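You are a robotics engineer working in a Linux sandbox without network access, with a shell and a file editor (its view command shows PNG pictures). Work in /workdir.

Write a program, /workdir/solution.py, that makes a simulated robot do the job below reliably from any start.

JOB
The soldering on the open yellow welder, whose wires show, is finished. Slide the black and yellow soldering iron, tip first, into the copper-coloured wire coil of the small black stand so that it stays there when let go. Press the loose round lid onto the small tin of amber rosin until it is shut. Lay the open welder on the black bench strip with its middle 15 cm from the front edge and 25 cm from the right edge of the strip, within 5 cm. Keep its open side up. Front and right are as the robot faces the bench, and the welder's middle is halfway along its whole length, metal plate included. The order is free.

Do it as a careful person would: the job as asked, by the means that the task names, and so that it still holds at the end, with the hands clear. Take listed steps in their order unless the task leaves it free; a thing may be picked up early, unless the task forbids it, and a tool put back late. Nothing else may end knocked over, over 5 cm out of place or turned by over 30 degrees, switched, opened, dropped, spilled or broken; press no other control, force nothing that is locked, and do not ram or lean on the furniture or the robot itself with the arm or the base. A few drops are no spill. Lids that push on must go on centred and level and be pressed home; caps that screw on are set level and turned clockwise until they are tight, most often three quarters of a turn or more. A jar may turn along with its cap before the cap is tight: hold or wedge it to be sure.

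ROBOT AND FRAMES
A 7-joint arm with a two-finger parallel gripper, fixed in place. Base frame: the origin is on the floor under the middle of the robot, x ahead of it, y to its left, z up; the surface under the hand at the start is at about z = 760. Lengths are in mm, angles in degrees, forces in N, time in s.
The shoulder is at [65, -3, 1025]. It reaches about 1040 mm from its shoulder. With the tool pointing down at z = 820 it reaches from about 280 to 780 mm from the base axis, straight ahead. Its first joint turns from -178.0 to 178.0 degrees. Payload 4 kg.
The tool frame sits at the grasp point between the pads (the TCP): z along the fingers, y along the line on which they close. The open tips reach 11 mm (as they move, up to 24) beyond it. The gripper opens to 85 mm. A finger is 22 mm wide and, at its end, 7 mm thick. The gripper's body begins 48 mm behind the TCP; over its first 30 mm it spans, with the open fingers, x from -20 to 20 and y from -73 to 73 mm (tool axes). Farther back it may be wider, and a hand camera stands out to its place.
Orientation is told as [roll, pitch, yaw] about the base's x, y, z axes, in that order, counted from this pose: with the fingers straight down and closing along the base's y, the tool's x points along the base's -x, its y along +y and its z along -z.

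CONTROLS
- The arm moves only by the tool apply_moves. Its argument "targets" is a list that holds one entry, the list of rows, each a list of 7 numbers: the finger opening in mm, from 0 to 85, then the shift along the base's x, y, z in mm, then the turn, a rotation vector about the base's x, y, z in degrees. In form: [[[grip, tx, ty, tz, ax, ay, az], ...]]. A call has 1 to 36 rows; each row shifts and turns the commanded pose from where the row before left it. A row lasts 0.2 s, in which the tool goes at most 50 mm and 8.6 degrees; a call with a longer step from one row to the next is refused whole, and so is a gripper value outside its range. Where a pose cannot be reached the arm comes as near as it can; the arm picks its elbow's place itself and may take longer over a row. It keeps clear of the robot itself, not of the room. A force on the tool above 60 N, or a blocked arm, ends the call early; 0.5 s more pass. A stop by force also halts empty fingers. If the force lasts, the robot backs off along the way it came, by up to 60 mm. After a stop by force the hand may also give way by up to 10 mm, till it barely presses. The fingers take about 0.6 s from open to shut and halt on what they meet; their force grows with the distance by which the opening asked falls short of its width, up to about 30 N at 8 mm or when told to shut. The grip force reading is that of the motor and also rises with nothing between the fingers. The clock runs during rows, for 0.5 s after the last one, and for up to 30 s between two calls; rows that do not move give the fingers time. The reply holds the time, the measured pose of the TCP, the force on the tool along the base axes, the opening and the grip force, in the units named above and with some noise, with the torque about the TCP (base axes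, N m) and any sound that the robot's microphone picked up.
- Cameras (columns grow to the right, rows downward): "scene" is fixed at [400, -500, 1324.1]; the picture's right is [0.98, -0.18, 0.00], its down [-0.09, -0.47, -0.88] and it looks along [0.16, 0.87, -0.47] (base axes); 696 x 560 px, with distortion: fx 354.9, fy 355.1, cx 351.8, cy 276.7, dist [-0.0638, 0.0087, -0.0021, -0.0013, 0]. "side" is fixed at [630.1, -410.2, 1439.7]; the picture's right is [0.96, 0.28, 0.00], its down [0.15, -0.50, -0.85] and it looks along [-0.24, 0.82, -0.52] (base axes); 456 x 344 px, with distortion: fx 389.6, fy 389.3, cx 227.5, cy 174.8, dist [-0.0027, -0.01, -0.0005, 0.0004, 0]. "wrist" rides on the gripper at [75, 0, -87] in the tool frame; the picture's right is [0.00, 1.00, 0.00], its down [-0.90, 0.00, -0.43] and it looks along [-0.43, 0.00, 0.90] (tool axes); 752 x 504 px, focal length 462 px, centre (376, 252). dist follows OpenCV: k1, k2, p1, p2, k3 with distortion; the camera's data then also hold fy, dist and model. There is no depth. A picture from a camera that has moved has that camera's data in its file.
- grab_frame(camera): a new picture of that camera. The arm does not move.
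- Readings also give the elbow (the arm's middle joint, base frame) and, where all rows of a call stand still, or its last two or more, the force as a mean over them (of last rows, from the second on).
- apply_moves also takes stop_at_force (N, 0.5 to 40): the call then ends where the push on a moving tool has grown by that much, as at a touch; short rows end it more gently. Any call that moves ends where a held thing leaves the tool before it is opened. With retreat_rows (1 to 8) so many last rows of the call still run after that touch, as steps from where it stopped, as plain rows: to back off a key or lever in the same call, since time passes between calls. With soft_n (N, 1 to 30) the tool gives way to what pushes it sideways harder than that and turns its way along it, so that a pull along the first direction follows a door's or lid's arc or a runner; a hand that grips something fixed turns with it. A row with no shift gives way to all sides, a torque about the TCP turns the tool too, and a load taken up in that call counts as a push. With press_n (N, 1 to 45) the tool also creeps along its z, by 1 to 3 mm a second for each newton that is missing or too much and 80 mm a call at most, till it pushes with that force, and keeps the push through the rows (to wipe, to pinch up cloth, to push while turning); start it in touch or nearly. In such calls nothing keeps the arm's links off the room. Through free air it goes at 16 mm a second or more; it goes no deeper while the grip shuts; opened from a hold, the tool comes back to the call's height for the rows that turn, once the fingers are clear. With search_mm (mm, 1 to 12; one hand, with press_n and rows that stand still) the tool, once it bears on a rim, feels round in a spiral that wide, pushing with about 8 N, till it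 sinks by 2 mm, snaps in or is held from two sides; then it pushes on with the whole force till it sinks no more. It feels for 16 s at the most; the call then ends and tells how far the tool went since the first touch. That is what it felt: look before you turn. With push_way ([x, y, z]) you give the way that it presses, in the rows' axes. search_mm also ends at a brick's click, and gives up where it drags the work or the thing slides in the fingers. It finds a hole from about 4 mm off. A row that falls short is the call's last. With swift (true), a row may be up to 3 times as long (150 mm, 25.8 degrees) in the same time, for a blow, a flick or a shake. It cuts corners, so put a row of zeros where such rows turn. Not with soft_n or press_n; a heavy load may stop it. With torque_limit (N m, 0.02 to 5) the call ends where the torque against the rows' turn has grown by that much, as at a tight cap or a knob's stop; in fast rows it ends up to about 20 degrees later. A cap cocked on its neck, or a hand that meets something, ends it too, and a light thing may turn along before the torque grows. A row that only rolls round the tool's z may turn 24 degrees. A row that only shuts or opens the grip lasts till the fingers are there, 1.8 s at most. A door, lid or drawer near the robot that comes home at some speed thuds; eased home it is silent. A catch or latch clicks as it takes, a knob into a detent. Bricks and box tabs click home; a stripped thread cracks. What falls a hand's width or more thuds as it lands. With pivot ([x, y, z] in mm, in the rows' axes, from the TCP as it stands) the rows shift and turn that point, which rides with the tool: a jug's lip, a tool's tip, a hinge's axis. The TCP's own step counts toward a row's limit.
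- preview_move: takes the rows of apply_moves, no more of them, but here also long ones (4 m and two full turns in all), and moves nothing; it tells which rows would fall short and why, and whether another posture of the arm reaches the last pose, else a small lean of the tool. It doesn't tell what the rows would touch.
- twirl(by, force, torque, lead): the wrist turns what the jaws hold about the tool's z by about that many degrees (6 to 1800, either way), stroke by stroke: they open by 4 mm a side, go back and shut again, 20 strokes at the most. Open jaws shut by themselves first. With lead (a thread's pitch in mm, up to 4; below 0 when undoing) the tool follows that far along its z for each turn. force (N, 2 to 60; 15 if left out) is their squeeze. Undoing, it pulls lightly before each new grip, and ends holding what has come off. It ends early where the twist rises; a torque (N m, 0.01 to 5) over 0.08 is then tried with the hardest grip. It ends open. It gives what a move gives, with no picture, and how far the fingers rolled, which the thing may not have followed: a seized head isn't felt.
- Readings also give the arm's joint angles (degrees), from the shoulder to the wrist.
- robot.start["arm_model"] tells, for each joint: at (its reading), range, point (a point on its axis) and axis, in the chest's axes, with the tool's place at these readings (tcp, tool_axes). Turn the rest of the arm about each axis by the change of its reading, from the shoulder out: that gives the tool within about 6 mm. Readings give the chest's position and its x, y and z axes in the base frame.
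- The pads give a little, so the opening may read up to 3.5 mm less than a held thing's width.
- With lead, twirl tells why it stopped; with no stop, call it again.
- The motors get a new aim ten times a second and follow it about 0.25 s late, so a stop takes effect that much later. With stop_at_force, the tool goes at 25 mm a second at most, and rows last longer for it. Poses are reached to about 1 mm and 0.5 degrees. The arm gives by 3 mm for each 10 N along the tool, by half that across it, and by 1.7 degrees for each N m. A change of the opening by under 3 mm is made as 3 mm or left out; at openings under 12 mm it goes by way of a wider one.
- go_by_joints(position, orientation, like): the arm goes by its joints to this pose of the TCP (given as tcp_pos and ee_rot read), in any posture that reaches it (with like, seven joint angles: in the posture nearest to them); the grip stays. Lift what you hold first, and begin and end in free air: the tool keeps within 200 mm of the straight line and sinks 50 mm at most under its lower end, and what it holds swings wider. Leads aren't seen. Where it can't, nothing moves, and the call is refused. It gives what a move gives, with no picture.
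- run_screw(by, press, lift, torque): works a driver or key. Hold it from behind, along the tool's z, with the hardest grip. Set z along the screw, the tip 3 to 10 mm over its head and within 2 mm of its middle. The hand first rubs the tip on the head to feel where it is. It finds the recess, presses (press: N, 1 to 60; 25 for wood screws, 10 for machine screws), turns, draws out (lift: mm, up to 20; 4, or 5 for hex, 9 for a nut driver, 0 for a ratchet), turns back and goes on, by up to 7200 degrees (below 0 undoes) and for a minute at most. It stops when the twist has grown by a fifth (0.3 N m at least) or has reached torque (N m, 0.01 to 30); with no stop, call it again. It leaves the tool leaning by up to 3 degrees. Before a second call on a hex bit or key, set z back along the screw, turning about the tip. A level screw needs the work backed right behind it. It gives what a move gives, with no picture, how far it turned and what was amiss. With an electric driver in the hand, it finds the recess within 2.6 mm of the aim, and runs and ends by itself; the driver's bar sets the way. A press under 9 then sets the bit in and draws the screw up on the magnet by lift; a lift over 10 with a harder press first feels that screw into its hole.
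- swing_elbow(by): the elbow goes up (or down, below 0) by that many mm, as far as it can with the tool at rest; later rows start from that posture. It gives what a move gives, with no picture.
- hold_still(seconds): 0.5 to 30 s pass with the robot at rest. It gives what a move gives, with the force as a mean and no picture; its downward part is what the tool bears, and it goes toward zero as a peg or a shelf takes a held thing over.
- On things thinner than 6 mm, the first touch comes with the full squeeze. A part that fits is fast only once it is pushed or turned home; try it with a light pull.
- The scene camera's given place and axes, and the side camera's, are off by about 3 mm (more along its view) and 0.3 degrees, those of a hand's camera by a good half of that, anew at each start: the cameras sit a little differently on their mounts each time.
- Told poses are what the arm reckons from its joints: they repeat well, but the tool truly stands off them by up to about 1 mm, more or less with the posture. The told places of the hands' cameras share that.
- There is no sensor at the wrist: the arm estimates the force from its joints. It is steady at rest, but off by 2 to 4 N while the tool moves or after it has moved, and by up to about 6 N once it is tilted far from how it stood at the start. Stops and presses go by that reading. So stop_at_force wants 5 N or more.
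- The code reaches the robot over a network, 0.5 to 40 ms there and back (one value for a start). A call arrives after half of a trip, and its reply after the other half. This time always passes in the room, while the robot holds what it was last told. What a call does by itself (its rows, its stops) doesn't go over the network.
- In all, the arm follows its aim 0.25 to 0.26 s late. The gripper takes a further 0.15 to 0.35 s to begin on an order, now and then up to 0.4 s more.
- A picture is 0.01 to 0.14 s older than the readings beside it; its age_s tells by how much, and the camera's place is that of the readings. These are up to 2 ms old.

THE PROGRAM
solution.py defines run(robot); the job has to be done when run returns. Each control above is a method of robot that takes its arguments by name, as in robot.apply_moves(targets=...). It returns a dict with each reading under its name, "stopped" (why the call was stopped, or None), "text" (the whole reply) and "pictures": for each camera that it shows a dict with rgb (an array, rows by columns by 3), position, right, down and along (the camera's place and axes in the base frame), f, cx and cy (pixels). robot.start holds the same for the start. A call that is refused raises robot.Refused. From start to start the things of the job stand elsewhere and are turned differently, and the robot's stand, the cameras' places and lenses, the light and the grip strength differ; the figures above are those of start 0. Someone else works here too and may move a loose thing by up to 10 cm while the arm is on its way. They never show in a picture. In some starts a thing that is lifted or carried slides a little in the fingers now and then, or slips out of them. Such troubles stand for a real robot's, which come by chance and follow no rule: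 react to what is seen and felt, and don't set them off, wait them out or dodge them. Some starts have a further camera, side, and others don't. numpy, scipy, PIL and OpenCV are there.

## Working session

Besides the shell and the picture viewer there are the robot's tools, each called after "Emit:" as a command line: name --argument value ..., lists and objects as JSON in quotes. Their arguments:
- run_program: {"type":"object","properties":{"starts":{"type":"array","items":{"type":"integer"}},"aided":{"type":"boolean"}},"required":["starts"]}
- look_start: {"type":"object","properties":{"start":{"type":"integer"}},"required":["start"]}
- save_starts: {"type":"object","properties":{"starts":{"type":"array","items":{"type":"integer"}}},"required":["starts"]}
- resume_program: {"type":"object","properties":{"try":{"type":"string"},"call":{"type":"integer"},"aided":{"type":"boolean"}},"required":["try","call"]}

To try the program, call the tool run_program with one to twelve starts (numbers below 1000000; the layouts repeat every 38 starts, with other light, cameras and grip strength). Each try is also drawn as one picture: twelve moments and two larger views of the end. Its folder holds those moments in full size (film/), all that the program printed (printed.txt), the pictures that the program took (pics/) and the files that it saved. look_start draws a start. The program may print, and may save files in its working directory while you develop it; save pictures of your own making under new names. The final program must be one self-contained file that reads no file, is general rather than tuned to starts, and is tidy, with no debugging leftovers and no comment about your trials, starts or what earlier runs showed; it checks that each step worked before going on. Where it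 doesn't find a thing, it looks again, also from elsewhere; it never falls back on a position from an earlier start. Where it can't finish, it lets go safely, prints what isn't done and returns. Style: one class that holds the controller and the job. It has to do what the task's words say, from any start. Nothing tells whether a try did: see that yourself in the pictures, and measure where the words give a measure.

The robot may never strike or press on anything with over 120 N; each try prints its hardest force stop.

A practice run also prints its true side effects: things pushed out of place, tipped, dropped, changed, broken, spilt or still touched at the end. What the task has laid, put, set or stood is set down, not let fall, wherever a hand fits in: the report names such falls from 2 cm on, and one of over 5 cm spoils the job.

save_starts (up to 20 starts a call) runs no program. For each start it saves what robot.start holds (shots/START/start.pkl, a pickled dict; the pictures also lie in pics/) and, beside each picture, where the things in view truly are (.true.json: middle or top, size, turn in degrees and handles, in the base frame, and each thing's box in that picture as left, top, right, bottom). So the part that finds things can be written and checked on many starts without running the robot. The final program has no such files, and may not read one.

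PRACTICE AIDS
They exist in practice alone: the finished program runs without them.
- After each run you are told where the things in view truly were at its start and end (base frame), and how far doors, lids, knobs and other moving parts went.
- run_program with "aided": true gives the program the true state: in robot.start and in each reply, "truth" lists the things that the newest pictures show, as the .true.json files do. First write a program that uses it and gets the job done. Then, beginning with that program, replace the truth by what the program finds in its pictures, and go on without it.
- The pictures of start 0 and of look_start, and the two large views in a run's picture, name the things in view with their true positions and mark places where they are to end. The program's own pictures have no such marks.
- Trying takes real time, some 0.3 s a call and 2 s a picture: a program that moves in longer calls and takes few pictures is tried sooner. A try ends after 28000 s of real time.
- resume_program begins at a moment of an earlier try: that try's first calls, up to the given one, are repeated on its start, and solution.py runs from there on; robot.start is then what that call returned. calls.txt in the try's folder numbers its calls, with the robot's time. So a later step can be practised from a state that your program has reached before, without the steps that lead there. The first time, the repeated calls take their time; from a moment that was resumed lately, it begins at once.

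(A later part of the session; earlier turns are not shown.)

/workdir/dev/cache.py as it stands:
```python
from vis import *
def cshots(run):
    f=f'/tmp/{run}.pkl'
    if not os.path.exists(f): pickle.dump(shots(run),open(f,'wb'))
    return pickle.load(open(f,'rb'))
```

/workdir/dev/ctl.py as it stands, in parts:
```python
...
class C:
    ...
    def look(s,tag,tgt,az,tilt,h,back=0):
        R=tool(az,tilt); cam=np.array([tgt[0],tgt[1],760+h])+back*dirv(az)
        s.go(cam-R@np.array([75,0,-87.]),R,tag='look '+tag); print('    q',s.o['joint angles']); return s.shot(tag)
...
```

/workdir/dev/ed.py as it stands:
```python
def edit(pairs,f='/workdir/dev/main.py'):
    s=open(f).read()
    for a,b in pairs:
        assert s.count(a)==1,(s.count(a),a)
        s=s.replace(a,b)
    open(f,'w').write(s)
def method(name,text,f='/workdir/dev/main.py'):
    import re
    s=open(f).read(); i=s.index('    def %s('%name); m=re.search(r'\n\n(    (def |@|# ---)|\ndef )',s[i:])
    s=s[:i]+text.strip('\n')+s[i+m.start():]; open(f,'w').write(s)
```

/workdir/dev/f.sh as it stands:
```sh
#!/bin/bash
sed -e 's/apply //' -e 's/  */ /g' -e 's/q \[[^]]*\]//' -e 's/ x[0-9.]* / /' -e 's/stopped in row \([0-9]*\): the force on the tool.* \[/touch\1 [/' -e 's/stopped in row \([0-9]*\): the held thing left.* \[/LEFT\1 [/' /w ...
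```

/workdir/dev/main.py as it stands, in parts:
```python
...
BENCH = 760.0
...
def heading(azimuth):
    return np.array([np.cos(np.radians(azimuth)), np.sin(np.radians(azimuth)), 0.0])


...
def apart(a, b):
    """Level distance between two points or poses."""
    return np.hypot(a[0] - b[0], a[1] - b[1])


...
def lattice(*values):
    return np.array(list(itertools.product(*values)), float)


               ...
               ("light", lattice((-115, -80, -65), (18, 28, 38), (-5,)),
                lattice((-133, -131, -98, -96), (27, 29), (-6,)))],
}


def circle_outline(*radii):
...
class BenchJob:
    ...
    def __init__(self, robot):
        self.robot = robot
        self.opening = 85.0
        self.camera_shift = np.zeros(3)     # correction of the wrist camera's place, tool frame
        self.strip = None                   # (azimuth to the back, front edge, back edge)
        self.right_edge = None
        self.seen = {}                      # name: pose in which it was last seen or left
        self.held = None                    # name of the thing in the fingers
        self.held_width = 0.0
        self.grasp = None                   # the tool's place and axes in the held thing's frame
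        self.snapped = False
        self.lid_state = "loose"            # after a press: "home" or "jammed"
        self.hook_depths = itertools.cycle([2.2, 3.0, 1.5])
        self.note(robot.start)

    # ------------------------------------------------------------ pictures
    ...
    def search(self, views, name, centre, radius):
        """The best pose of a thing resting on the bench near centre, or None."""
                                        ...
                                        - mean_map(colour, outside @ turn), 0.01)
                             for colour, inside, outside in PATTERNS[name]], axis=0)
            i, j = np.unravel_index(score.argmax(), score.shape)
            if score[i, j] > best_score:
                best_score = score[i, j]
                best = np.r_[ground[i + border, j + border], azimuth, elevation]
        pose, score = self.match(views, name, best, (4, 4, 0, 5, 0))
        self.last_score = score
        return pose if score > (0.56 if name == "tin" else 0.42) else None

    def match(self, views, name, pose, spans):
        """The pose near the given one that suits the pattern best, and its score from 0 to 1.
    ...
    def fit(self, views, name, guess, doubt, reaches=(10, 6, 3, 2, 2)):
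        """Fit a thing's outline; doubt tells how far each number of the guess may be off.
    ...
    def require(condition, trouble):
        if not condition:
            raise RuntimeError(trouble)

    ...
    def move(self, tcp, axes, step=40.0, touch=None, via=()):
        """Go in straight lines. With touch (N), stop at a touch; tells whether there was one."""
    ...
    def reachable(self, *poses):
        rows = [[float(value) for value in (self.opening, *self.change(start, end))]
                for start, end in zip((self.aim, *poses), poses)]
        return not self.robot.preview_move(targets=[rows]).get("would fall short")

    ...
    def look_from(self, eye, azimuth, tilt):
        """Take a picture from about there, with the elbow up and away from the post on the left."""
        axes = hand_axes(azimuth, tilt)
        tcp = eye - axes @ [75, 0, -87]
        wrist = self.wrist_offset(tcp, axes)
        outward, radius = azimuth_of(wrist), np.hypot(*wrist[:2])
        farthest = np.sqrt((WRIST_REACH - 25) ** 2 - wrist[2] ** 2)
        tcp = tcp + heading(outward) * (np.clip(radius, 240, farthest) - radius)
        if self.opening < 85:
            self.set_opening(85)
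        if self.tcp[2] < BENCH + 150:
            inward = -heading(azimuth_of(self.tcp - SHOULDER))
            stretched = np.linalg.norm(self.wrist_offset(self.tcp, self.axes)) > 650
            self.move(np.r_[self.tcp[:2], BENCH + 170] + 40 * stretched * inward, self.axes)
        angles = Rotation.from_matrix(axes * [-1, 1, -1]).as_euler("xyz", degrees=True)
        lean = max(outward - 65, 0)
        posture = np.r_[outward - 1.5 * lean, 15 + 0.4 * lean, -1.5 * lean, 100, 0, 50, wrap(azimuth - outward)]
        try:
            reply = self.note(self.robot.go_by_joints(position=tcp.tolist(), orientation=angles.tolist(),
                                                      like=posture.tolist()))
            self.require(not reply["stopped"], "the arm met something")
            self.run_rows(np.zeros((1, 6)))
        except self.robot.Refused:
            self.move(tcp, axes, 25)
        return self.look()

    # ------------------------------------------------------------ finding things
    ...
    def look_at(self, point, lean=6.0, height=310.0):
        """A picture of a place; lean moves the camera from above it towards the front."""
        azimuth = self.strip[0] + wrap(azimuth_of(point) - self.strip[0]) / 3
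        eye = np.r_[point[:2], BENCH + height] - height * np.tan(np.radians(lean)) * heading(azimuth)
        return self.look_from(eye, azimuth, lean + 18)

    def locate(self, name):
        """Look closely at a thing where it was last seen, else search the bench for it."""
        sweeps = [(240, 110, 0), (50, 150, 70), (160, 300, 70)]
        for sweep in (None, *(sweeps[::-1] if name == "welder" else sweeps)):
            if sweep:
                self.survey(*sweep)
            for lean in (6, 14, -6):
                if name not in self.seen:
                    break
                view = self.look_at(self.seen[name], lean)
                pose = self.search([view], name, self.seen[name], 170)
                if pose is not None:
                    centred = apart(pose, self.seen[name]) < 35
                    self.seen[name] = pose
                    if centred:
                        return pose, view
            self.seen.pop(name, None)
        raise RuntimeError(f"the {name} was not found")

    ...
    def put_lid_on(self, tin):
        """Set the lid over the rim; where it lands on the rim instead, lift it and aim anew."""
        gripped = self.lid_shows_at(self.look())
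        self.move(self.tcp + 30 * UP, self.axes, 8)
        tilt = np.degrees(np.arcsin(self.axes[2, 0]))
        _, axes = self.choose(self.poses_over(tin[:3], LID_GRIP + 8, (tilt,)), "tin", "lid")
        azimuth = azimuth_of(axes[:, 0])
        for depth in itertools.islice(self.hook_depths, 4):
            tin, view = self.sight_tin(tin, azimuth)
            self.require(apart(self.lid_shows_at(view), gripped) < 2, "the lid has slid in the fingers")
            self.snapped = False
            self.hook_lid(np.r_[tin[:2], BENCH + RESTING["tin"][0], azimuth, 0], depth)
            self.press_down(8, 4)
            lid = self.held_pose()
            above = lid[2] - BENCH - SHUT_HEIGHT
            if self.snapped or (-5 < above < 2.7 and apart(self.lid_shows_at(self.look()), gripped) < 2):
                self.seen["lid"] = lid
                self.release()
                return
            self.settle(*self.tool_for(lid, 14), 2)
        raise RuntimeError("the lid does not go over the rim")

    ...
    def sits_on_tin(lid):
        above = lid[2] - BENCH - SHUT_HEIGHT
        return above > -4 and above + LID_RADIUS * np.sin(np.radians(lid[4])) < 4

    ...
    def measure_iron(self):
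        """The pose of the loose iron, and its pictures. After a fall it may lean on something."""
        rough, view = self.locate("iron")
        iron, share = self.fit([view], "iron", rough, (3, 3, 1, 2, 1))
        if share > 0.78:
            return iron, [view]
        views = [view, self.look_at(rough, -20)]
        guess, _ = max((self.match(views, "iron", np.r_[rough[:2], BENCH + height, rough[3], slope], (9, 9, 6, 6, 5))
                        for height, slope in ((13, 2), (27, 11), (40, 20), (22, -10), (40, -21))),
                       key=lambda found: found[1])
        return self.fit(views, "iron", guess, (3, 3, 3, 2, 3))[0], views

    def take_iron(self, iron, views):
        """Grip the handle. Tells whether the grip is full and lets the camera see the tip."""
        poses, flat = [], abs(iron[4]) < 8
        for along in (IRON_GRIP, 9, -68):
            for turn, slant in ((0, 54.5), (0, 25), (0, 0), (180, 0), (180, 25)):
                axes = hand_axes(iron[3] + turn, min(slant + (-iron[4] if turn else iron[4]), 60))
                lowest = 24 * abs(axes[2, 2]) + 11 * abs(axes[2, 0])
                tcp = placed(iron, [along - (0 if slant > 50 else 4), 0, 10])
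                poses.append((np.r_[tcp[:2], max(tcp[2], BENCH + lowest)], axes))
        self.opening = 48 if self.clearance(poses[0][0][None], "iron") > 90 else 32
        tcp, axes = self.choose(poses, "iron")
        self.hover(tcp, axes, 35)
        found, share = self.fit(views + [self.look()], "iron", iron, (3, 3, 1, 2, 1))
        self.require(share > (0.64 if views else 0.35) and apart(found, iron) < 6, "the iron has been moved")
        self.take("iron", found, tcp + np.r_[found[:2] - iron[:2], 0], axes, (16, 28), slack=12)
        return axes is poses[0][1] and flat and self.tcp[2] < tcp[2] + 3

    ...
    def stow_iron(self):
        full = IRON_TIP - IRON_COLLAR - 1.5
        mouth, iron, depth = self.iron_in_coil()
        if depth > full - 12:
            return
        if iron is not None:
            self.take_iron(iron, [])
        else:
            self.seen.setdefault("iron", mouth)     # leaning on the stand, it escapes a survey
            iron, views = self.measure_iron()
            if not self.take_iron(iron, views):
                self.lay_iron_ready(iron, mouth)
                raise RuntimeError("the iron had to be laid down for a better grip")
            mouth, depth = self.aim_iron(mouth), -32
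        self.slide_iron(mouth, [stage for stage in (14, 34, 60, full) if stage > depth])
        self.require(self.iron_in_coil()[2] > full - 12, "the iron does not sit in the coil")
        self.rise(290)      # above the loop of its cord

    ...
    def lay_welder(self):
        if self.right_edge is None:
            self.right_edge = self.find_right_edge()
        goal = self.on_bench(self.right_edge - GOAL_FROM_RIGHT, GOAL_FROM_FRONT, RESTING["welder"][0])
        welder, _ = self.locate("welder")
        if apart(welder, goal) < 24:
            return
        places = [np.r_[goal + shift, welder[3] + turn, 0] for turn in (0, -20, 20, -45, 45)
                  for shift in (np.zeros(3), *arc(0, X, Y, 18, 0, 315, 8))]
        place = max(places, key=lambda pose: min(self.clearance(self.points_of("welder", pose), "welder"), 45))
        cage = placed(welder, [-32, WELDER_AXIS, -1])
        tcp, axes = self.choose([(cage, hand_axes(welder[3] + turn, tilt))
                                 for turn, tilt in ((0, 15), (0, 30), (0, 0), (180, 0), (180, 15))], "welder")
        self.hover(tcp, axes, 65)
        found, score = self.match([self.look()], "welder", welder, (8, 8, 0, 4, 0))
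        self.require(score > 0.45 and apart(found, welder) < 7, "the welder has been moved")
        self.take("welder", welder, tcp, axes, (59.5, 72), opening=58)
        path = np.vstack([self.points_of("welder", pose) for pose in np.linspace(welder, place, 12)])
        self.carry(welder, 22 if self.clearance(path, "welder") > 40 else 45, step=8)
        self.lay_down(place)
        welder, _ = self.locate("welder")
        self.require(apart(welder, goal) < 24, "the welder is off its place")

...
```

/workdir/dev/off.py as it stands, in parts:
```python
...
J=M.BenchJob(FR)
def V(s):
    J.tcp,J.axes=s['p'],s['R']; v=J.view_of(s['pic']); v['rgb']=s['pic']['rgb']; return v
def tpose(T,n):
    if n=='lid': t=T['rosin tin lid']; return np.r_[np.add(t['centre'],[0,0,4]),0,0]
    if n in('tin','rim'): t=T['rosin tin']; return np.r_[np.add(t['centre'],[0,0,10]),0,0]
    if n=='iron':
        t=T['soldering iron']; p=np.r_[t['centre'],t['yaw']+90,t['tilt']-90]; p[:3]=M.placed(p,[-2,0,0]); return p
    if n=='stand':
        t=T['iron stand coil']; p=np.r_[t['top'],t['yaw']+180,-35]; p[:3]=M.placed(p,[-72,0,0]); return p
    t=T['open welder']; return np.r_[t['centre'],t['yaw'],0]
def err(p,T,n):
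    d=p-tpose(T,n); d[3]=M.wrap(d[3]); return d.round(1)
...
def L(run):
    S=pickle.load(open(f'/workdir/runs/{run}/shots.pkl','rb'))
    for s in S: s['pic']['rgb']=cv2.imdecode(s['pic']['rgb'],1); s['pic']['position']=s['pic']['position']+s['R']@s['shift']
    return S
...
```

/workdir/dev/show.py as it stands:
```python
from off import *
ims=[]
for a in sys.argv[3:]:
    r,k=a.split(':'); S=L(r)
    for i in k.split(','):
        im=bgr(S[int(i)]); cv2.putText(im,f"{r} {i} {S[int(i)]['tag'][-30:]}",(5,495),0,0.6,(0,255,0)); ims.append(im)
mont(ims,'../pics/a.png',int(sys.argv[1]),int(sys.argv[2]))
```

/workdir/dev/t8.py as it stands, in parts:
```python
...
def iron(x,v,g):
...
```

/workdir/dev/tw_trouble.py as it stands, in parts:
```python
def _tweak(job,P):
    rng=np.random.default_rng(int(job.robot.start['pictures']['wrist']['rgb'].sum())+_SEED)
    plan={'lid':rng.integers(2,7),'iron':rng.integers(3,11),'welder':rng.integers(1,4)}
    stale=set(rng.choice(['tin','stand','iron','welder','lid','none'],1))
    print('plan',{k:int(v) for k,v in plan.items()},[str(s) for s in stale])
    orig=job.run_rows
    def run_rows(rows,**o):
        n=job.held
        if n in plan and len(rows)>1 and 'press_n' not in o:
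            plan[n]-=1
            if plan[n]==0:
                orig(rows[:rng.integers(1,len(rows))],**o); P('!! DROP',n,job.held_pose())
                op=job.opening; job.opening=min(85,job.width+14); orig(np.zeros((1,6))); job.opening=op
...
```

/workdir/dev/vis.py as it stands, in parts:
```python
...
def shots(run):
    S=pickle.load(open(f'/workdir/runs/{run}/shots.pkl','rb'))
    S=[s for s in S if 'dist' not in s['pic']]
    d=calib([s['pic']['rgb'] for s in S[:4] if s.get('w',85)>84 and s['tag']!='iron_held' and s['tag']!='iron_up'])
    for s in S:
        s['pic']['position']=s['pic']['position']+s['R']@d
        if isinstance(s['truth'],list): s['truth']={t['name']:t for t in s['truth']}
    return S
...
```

```bash
cd /workdir/dev; ./f.sh 028_start66 140 | sed -n '/DROP lid/,/FAIL the lid does not go/p' | grep -v "look_from\|fit lid\|pic \|hover" | head -90; ls ../runs/028_start69
```

```text
!! DROP lid [ 80.2 487.8 812.2 41.9 -0.2]
36 48.0 view_from/carry/move [ 80.1 487.8 822. ] F [ 0.3 0.3 -0.3] w 80.1 
37 49.5 view_from/carry/move [ 80.1 487.8 822. ] F [ 0.2 0.3 -0.2] w 0.0 
38 50.6 let_go/rise/move [ 79.9 487.1 860.3] F [ 0.1 -1. -1.4] w 0.0 
 match lid [ 76.7 490.9 768. 3. 0. ] 0.96 err [ 0.7 1.9 -12. ]
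 match lid [ 78.5 488.8 778.8 0. 0. ] 0.77 err [ 2.5 -0.2 -1.2]
50 63.7 shut_tin/take_lid/move [ 76.4 489.8 817.5] F [ 0.6 -1. -1. ] w 85.1 
51 65.8 take/feel/move [ 75.8 490.1 791.1] F [-0.5 -1.3 1.2] w 85.1  !! touch8 []
52 67.1 take/feel/move [ 76. 490.2 790.7] F [ 0. -3.2 6.9] w 85.1 
!! FAIL a finger came down on something at the lid
53 68.4 let_go/rise/move [ 76.5 489.7 856.6] F [ 0.9 0.2 -1.8] w 85.1 
 match lid [ 76.9 490.5 768. 3.4 0. ] 0.96 err [ 0.9 1.5 -12. ]
 match lid [ 77.9 488.4 776.6 0. 0. ] 0.78 err [ 1.9 -0.6 -3.4]
64 79.9 shut_tin/take_lid/move [ 76.3 490. 816.4] F [ 0.2 0.1 -0.6] w 85.1 
65 82.0 take/feel/move [ 75.8 490.4 791. ] F [-0.5 0.3 0.3] w 85.1  !! touch7 []
66 83.3 take/feel/move [ 75.9 490.5 790.7] F [ 0.6 -1.2 6.9] w 85.1 
!! FAIL a finger came down on something at the lid
67 84.6 let_go/rise/move [ 76.5 490.3 855.7] F [ 0. -0.1 -0.1] w 85.1 
 match lid [ 77. 490.6 768. 3.5 0. ] 0.96 err [ -0. 1.6 -12. ]
 match lid [ 76.7 489.1 778.2 0. 0. ] 0.77 err [-0.3 0.1 -1.8]
78 96.3 shut_tin/take_lid/move [ 76.3 489.3 817.3] F [ 1.1 -0.9 0.4] w 85.1 
79 98.4 take/feel/move [ 76.1 489.8 790.5] F [ 0.9 -1.5 6.4] w 85.1 
!! FAIL a finger came down on something at the lid
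80 99.7 let_go/rise/move [ 75.9 489.5 856.7] F [ 0.9 -0.7 -0.3] w 85.1 
 match lid [ 77.4 490.7 768. 2.9 0. ] 0.96 err [ 0.4 1.7 -12. ]
 match lid [ 78.5 489.4 779.2 0. 0. ] 0.79 err [ 1.5 0.4 -0.8]
91 111.3 shut_tin/take_lid/move [ 77.1 489.9 817.8] F [ 0.1 0.7 -0.4] w 85.1 
92 113.6 take/feel/move [ 76.1 489.6 790.7] F [0.4 0.3 1.7] w 85.1  !! touch8 []
93 114.7 take/feel/move [ 76.2 490.2 790.3] F [ 0.9 -0.5 5.6] w 85.1 
!! moved rosin tin [108.0, 472.0, 770.0] -100.0 -> [102.0, 491.0, 770.0] -106.0 0
!! moved rosin tin lid [77.0, 490.0, 776.0] -97.0 -> [73.0, 517.0, 791.0] -96.0 64
94 117.3 take_lid/take/set_opening [ 71. 509.2 808.5] F [-6. 17.8 25.6] w 21.6 
!! FAIL the fingers missed the lid
!! moved rosin tin [102.0, 491.0, 770.0] -106.0 -> [119.0, 452.0, 770.0] -109.0 0
!! moved rosin tin lid [73.0, 517.0, 791.0] -96.0 -> [82.0, 491.0, 832.0] -157.0 92
95 118.6 let_go/rise/move [ 76.7 490.5 839.4] F [-0.2 0. -0.9] w 5.3 
!! moved rosin tin lid [82.0, 491.0, 832.0] -157.0 -> [40.0, 518.0, 765.0] 132.0 179
 match lid [ 39.1 519.3 768. 0. 0. ] 1.00 err [-0.9 1.3 -1. ]
!! refused go_by_joints {'position': [-10.32945705139227, 438.42629649346935, 956.4758708169006], 'orientation': [0.0, 31.999999999999993, -
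 match lid [ 39.5 519. 768. 1. 0. ] 1.00 err [-0.5 1. -1. ]
 match lid [ 39.4 518.7 769.4 0. 0. ] 0.99 err [-0.6 0.7 0.4]
 match tin [118.6 452.9 780. -0. 0. ] 1.00 err [-0.4 0.9 0. ]
!! refused go_by_joints {'position': [64.35449340478475, 375.09981392808174, 956.4758708169005], 'orientation': [-2.5444437451708134e-14, 31
!! FAIL a pose was out of reach
 match lid [ 39.4 518.8 768. 0. 0. ] 1.00 err [-0.6 0.8 -1. ]
 match lid [ 39.4 518.5 769.7 0. 0. ] 0.99 err [-0.6 0.5 0.7]
 match tin [118.7 452.7 780. 0.4 0. ] 1.00 err [-0.3 0.7 0. ]
125 149.8 shut_tin/take_lid/move [ 39.8 518.6 807.4] F [ 0.5 -0.5 -1.1] w 84.7 
126 151.7 take/feel/move [ 40.1 518.4 777.6] F [-0.4 -0.5 -0.8] w 84.7 
127 153.3 take_lid/take/set_opening [ 40.1 518.5 778.1] F [-0.2 -0.4 -0.3] w 65.6 
 lid_shows_at [ 0.4 -0.4 9.7] [([40.0, 518.0, 764.0], 180), ([119.0, 452.0, 770.0], 0)]
129 154.9 shut_tin/put_lid_on/move [ 39.6 518.9 807.9] F [-0.3 -0.5 -0.7] w 65.6 
131 157.1 view_from/carry/move [112.2 405.2 828. ] F [-0.5 -0.6 -0.9] w 65.6 
 fit tin [118.9 451.9 779.9 0.4 0. ] 0.92 err [-0.1 -0.1 -0.1]
 lid_shows_at [ 0.2 -0.2 9.8] [([112.0, 405.0, 814.0], 180), ([119.0, 452.0, 770.0], 0)]
133 158.6 put_lid_on/hook_lid/move [117.7 444. 815.9] F [0.8 1.3 0.3] w 65.6 
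134 159.5 hook_lid/settle/move [117.8 444.8 809.6] F [ 0.8 1. -0.2] w 65.6 
!! moved rosin tin [119.0, 452.0, 770.0] -109.0 -> [120.0, 457.0, 770.0] -109.0 0
135 162.6 put_lid_on/hook_lid/move [120.1 457.9 797.7] F [ 1.6 -1.3 5.7] w 65.6 
136 163.9 shut_tin/put_lid_on/press_down [120. 458.4 797.6] F [-1.1 -0.6 7.3] w 65.6 
137 164.9 put_lid_on/settle/move [120. 457.1 807.8] F [-0.5 -0.2 -0.7] w 65.6 
138 165.8 put_lid_on/settle/move [119.6 458. 811.8] F [ 0.1 0.4 -1.2] w 65.6 
139 167.1 view_from/carry/move [112.5 403.6 828.4] F [-0.1 -0.8 -1.5] w 65.6 
 fit tin [119.7 457.4 779.9 0.4 0. ] 0.99 err [-0.3 0.4 -0.1]
 lid_shows_at [-1.6 -0.1 10.2] [([113.0, 403.0, 815.0], 179), ([120.0, 457.0, 770.0], 0)]
141 168.6 put_lid_on/hook_lid/move [118.3 450.1 816.7] F [ 0.1 -0.6 -0.1] w 65.6 
142 169.5 hook_lid/settle/move [118.7 450.2 809.3] F [ 0.1 -0.1 -1. ] w 65.6 
!! moved rosin tin [120.0, 457.0, 770.0] -109.0 -> [121.0, 462.0, 770.0] -109.0 0
143 172.7 put_lid_on/hook_lid/move [120.4 462.8 797.9] F [0. 0.1 3.2] w 65.6 
144 174.0 shut_tin/put_lid_on/press_down [120.3 462.9 797.6] F [ 1.4 -0.4 7.8] w 65.6 
145 174.9 put_lid_on/settle/move [120.4 461.7 807.8] F [ 0.2 -0.1 0.8] w 65.6 
146 175.8 put_lid_on/settle/move [119.6 463.3 812. ] F [0.4 0.5 0.3] w 65.6 
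147 177.1 view_from/carry/move [114.3 409.6 828.7] F [-0.1 0. -0.6] w 65.6 
 fit tin [120.8 462.1 779.9 0.4 0. ] 0.98 err [-0.2 0.1 -0.1]
 lid_shows_at [-0. -0.7 9.8] [([114.0, 409.0, 815.0], 180), ([121.0, 462.0, 770.0], 0)]
149 178.6 put_lid_on/hook_lid/move [119.5 455.1 816.3] F [ 1. -0.2 -0.6] w 65.6 
150 179.6 hook_lid/settle/move [119.2 455.3 809.8] F [ 0.8 -1. -0.5] w 65.6 
!! moved rosin tin [121.0, 462.0, 770.0] -109.0 -> [121.0, 470.0, 770.0] -109.0 0
151 182.7 put_lid_on/hook_lid/move [121.3 467.7 797.8] F [-0.2 0.6 5.5] w 65.6 
152 184.0 shut_tin/put_lid_on/press_down [121.2 467.7 797.6] F [ 0.7 -0.5 9.3] w 65.6 
153 184.9 put_lid_on/settle/move [122. 467.1 807.9] F [-0.5 -0.9 -0.3] w 65.6 
154 185.8 put_lid_on/settle/move [120.5 467.6 811.3] F [ 0.1 0. -1.6] w 65.6 
155 187.1 view_from/carry/move [114.9 414.2 827.7] F [-0.6 -0.6 -0.4] w 65.6 
 fit tin [120.9 470.4 779.7 0.4 0. ] 1.00 err [-0.1 0.4 -0.3]
 lid_shows_at [-1.6 -0.6 10.1] [([115.0, 414.0, 814.0], 180), ([121.0, 470.0, 770.0], 0)]
157 188.7 put_lid_on/hook_lid/move [119.8 462.7 816. ] F [ 0.8 -0.6 -0.4] w 65.6 
158 189.6 hook_lid/settle/move [119.9 463. 809.3] F [ 0.1 -0.6 -0.6] w 65.6 
!! moved rosin tin [121.0, 470.0, 770.0] -109.0 -> [123.0, 478.0, 770.0] -110.0 0
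159 192.7 put_lid_on/hook_lid/move [122.5 476.4 797.5] F [ 0.9 -0.9 2.4] w 65.6 
160 194.0 shut_tin/put_lid_on/press_down [122.4 476.7 797.5] F [ 1.2 -2.3 7.7] w 65.6 
calls.txt
film.png
log.txt
printed.txt
shots.pkl
solution.py
```

View /workdir/runs/028_start66/film.png

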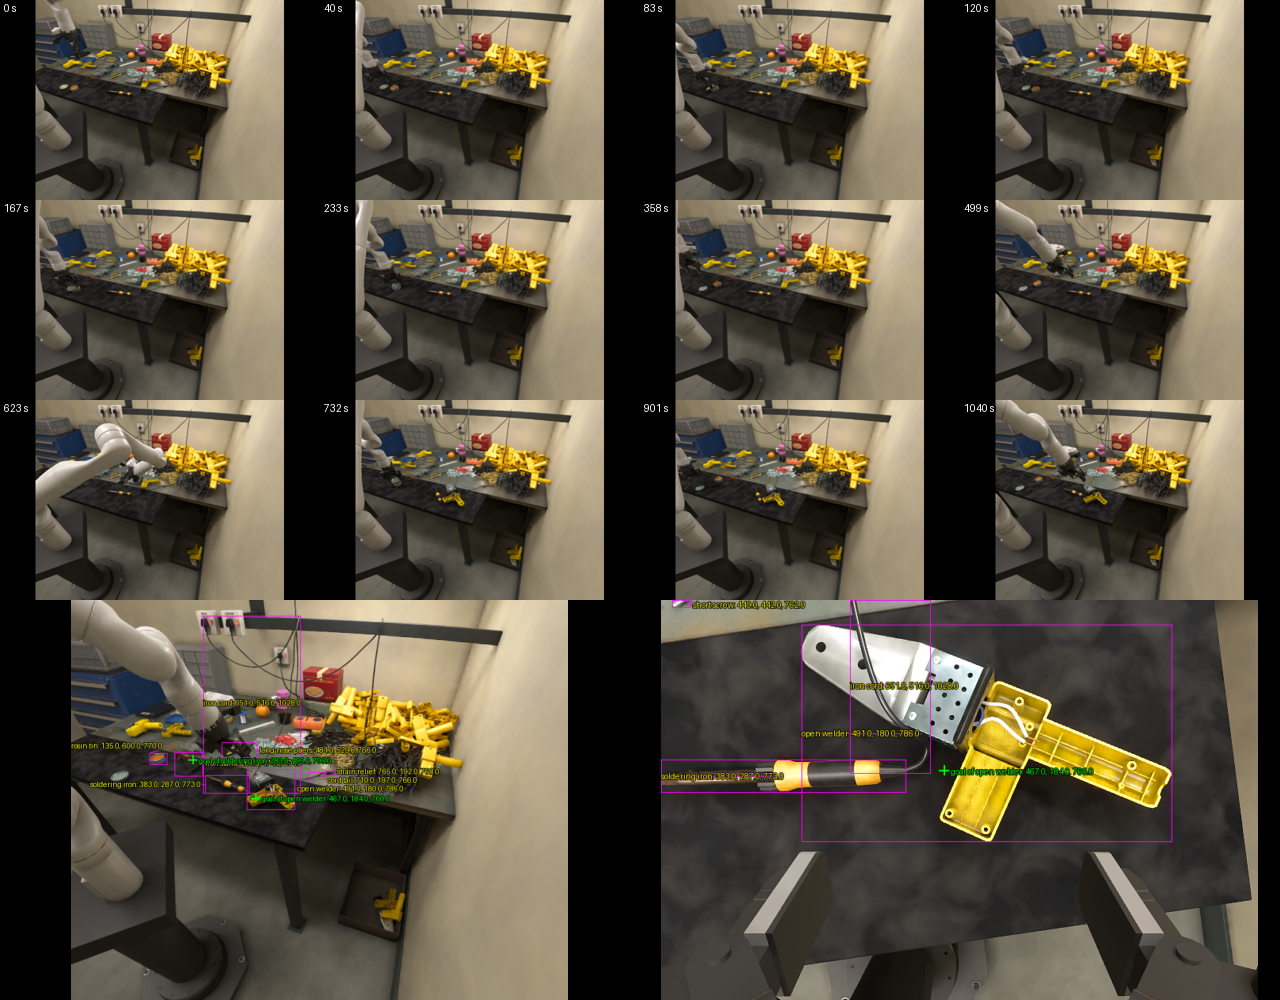

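```bash
cd /workdir/dev; grep -h "refused" ../runs/0{18,22,23,28}*/log.txt | sed -e "s/\([0-9]\.[0-9]\)[0-9]*/\1/g" -e "s/'like.*\]}//" | sort | uniq -c | sort -rn | head -14 | cut -c1-260; grep -h "match stand" ../runs/0{18,22,23,28}*/log.txt | python -c "
import sys,re,numpy as np
g=[];b=[]
for l in sys.stdin:
    m=re.search(r'\] ([01]\.\d\d) err \[(.*)\]',l)
    if m:
        e=np.array(m[2].split(),float); (g if np.hypot(*e[:2])<15 else b).append(float(m[1]))
print(len(g),np.sort(g)[:30],np.sort(b)[-12:])"; python show.py 2 700 028_start69:22,23
```

```text
     12 !! refused go_by_joints {'position': [74.5, 356.7, 956.4], 'orientation': [0.0, 32.0, -126.5],  it found no way there; nothing moved
     12 !! refused go_by_joints {'position': [37.9, 325.9, 960.0], 'orientation': [0.0, 24.0, -123.9],  it found no way there; nothing moved
     10 !! refused go_by_joints {'position': [-0.0, 322.0, 956.4], 'orientation': [0.0, 32.0, -123.9],  it found no way there; nothing moved
      2 !! refused go_by_joints {'position': [392.5, 270.1, 988.6], 'orientation': [0.0, 54.9, 155.0],  it found no way there; nothing moved
      1 !! refused go_by_joints {'position': [64.3, 375.0, 956.4], 'orientation': [-2.5e-14, 31.9, -124.8],  it found no way there; nothing moved
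      1 !! refused go_by_joints {'position': [628.8, 256.7, 960.0], 'orientation': [1.2e-14, 24.0, -142.1],  it found no way there; nothing moved
      1 !! refused go_by_joints {'position': [591.7, 290.6, 960.0], 'orientation': [1.2e-14, 24.0, -140.7],  it found no way there; nothing moved
      1 !! refused go_by_joints {'position': [53.1, 406.8, 956.4], 'orientation': [0.0, 31.9, -124.1],  it found no way there; nothing moved
      1 !! refused go_by_joints {'position': [40.4, 534.7, 956.4], 'orientation': [0.0, 31.9, -122.8],  it found no way there; nothing moved
      1 !! refused go_by_joints {'position': [40.3, 465.1, 956.4], 'orientation': [0.0, 32.0, -123.2],  it found no way there; nothing moved
      1 !! refused go_by_joints {'position': [40.0, 465.4, 956.4], 'orientation': [2.5e-14, 31.9, -123.0],  it found no way there; nothing moved
      1 !! refused go_by_joints {'position': [24.1, 509.2, 956.4], 'orientation': [0.0, 31.9, -122.4],  it found no way there; nothing moved
      1 !! refused go_by_joints {'position': [20.6, 452.8, 960.0], 'orientation': [0.0, 23.9, -122.0],  it found no way there; nothing moved
      1 !! refused go_by_joints {'position': [20.5, 453.5, 960.0], 'orientation': [0.0, 24.0, -121.8],  it found no way there; nothing moved
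522 [0.73 0.74 0.74 0.75 0.75 0.75 0.76 0.76 0.76 0.76 0.76 0.76 0.76 0.76
 0.76 0.76 0.76 0.76 0.77 0.77 0.77 0.77 0.77 0.77 0.77 0.77 0.77 0.77
 0.77 0.78] [0.   0.   0.   0.   0.   0.   0.   0.   0.53 0.54 0.55 0.58]
```

View /workdir/pics/a.png

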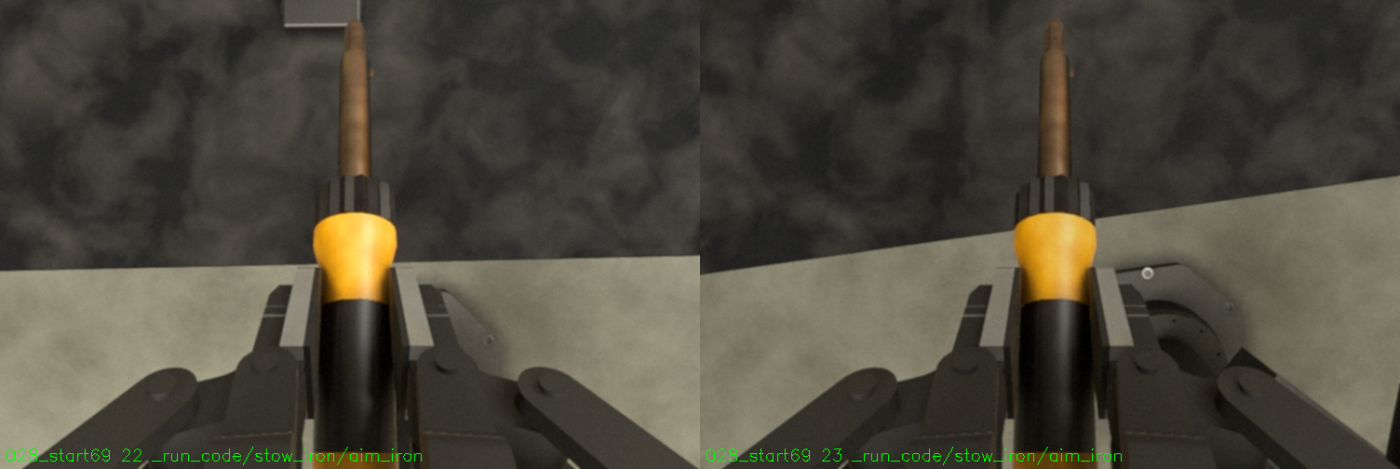

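```bash
cd /workdir/dev; cat > t32.py <<'EOF'
from off import *
import glob
np.set_printoptions(suppress=True,precision=2,linewidth=200)
good=[];bad=[];errs=[]
rng=np.random.default_rng(0)
for f in sorted(glob.glob('../runs/0[12]*/shots.pkl')):
    r=f.split('/')[2]
    if r[:3] not in('018','021','022','023','028','026','027'): continue
    try: S=L(r)
    except Exception as e: continue
    for i,s in enumerate(S):
        if s['tag'].endswith('take_iron') and 'soldering iron' in s['truth']:
            t=tpose(s['truth'],'iron')
            if abs(t[4])>6 or M.apart(t,s['p'])>60: continue
            w=V(S[i-1]); v=V(s)
            g,_=J.fit([w],'iron',t,(3,3,1,2,1))
            p,sh=J.match([v],'iron',g,(5,5,0,3,0)); good.append(sh); errs.append(err(p,s['truth'],'iron'))
            if sh<0.7 or (r,i)==('023_start56',29): print(r,i,sh,errs[-1])
            for k in range(3):
                d=rng.uniform(12,100)*M.heading(t[3]+(rng.choice([0,180]) if k else rng.uniform(0,360)))
                g2=g+np.r_[d,0,0]; p,sh=J.match([v],'iron',g2,(5,5,0,3,0))
                if M.apart(p,g2)<5: bad.append(sh)
print(len(good),np.sort(good)[:10],np.sort(bad)[-10:]); print(np.abs(errs).max(0),np.std(errs,0),np.mean(errs,0))
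EOF
python t32.py; python show.py 2 600 023_start56:28,29
```

```text
023_start56 29 0.5038796769532362 [-2.2  0.3 -0.7 -1.4 -1.1]
122 [0.5  0.78 0.81 0.81 0.81 0.82 0.82 0.82 0.82 0.82] [0.35 0.38 0.39 0.39 0.41 0.42 0.42 0.43 0.45 0.47]
[3.  2.5 2.5 1.7 1.6] [0.79 0.79 0.56 0.62 0.31] [-1.01  0.97 -0.26 -0.43 -0.58]
```

View /workdir/pics/a.png

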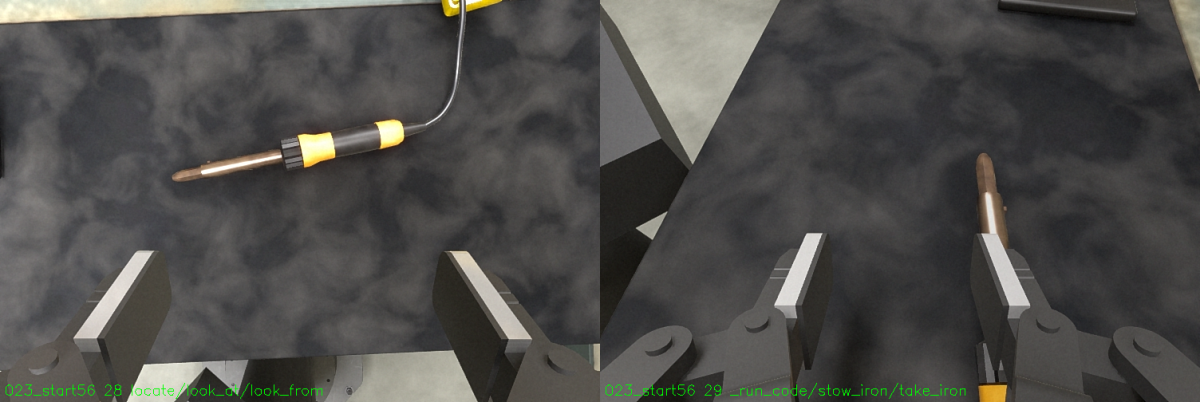

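```bash
cd /workdir/dev; cat > p36.py <<'EOF'
from ed import *
edit([
('''        return pose if score > (0.56 if name == "tin" else 0.42) else None
''','''        return pose if score > LEAST_SCORE[name] else None
'''),
('''                lattice((-133, -131, -98, -96), (27, 29), (-6,)))],
}
''','''                lattice((-133, -131, -98, -96), (27, 29), (-6,)))],
}
LEAST_SCORE = {"lid": 0.42, "tin": 0.56, "iron": 0.42, "stand": 0.63, "welder": 0.42}
'''),
('''        except self.robot.Refused:
            self.move(tcp, axes, 25)
''','''        except self.robot.Refused:
            if self.reachable((tcp, axes)):
                self.move(tcp, axes, 25)
'''),
('''                view = self.look_at(self.seen[name], lean)
                pose = self.search([view], name, self.seen[name], 170)
                if pose is not None:
                    centred = apart(pose, self.seen[name]) < 35
                    self.seen[name] = pose
                    if centred:
                        return pose, view
''','''                rough = self.seen.pop(name)
                view = self.look_at(rough, lean)
                pose = self.search([view], name, rough, 170)
                self.seen[name] = rough if pose is None else pose
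                if pose is not None and apart(pose, rough) < 35:
                    return pose, view
'''),
("np.sin(np.radians(lid[4])) < 4","np.sin(np.radians(lid[4])) < 5"),
('''        self.hook_depths = itertools.cycle([2.2, 3.0, 1.5])
''','''        self.hook_depths = [1.5, 3.0, 2.2] * 3      # few, since each hooking nudges the tin
'''),
('''        for depth in itertools.islice(self.hook_depths, 4):
''','''        for _ in range(min(4, len(self.hook_depths))):
'''),
('azimuth, 0], depth)','azimuth, 0], self.hook_depths.pop())'),
('''            self.lid_state = "loose"
            if lid[2] > BENCH + 12:
''','''            self.lid_state = "loose"
            self.require(self.hook_depths, "the lid will not go on")
            if lid[2] > BENCH + 12:
'''),
('''        """The pose of the loose iron, and its pictures. After a fall it may lean on something."""
''','''        """The pose of the loose iron. After a fall it may lean on something."""
'''),
("            return iron, [view]\n","            return iron\n"),
("(3, 3, 3, 2, 3))[0], views\n","(3, 3, 3, 2, 3))[0]\n"),
("def take_iron(self, iron, views):","def take_iron(self, iron, least_share=0.62):"),
('''self.fit(views + [self.look()], "iron", iron, (3, 3, 1, 2, 1))
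        self.require(share > (0.64 if views else 0.35) and''','''self.fit([self.look()], "iron", iron, (3, 3, 1, 2, 1))
        self.require(share > least_share and'''),
("self.take_iron(iron, [])","self.take_iron(iron, least_share=0.35)"),
('''            iron, views = self.measure_iron()
            if not self.take_iron(iron, views):
''','''            iron = self.measure_iron()
            if not self.take_iron(iron):
'''),
])
EOF
PYTHONPATH=. python p36.py; ./f.sh 028_start65 140 | sed -n '/DROP iron/,/FAIL/p' | grep -v "look_from" | head -30; grep -h "get at\|STALE welder" -B2 ../runs/028_start64/log.txt | cut -c1-250 | head
```

```text
!! DROP iron [507.6 151.7 857.2 -1.7 -33.4]
157 206.4 slide_iron/feel/move [482.3 152.5 886. ] F [-0.7 -2.2 -0.4] w 34.7 
158 207.7 slide_iron/feel/move [482.3 152.4 885.9] F [-0.6 -2. -0.4] w 20.7 
 pic 39 _run_code/stow_iron/slide_iron
 match stand [541.3 151.9 835.7 -1.7 -35. ] 0.98 err [ 0.2 0.9 -0.6 -0.7 -0. ]
160 209.0 slide_iron/release/set_opening [482.3 152.4 886. ] F [-0.4 -1.6 -0.5] w 49.0 
161 210.5 slide_iron/release/move [482. 153. 941.7] F [-1.1 -2.9 -1.3] w 49.0 
 match stand [541.3 151.1 836. -1.7 -35. ] 1.00 err [ 0.3 0.1 -0.3 -0.7 0. ]
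 match iron [518.5 149.6 843.8 -3.1 -30. ] 0.36 err [ 8.3 -1.5 -4.2 0.9 -2. ]
 match iron [510.8 149.5 849.8 -4.1 -30. ] 0.71 err [ 0.5 -1.6 1.8 -0.1 -2. ]
 match iron [511.8 153. 855.8 1.3 -30. ] 0.73 err [ 1.6 1.9 7.8 5.3 -2. ]
 match iron [503.3 153.9 861.8 1.6 -30. ] 0.30 err [-6.9 2.7 13.8 5.6 -2. ]
 match iron [495. 150.3 867.8 -4.7 -30. ] 0.08 err [-15.3 -0.8 19.8 -0.7 -2. ]
 match iron [466.9 151.6 873.8 -3.9 -30. ] 0.27 err [-43.3 0.5 25.8 0.1 -2. ]
 match iron [464. 152.8 879.8 -1.5 -30. ] 0.40 err [-46.2 1.7 31.8 2.5 -2. ]
 fit iron [511.3 151.7 847.3 -1.3 -26.7] 0.80 err [ 1.1 0.6 -0.7 2.7 1.3]
 iron_in_coil 71.63526378876712
!! FAIL the iron does not sit in the coil
  pic 48 locate/look_at/look_from
      match welder [679.8 367.  786.  326.2   0. ] 0.92 err [-1.2  2.   0.   0.2  0. ]
!! STALE welder [701.  409.4 786.  326.2   0. ]
```

```bash
cd /workdir/dev; cat > p37.py <<'EOF'
from ed import *
edit([('''                                 for turn, tilt in ((0, 15), (0, 30), (0, 0), (180, 0), (180, 15))], "welder")
''','''                                 for turn in (0, 180) for tilt in (15, 30, 0, 45)], "welder")
''')])
edit([("_SEED=2","_SEED=3"),("'lid':rng.integers(2,7)","'lid':rng.integers(1,4)"),("    print('plan'","    if 'tin' in stale: del plan['lid']\n    print('plan'")],f='tw_trouble.py')
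EOF
PYTHONPATH=. python p37.py; cat main.py harness.py tw_trouble.py > ../solution.py; python -c "import ast;ast.parse(open('../solution.py').read())"
```

```text
(no output)
```

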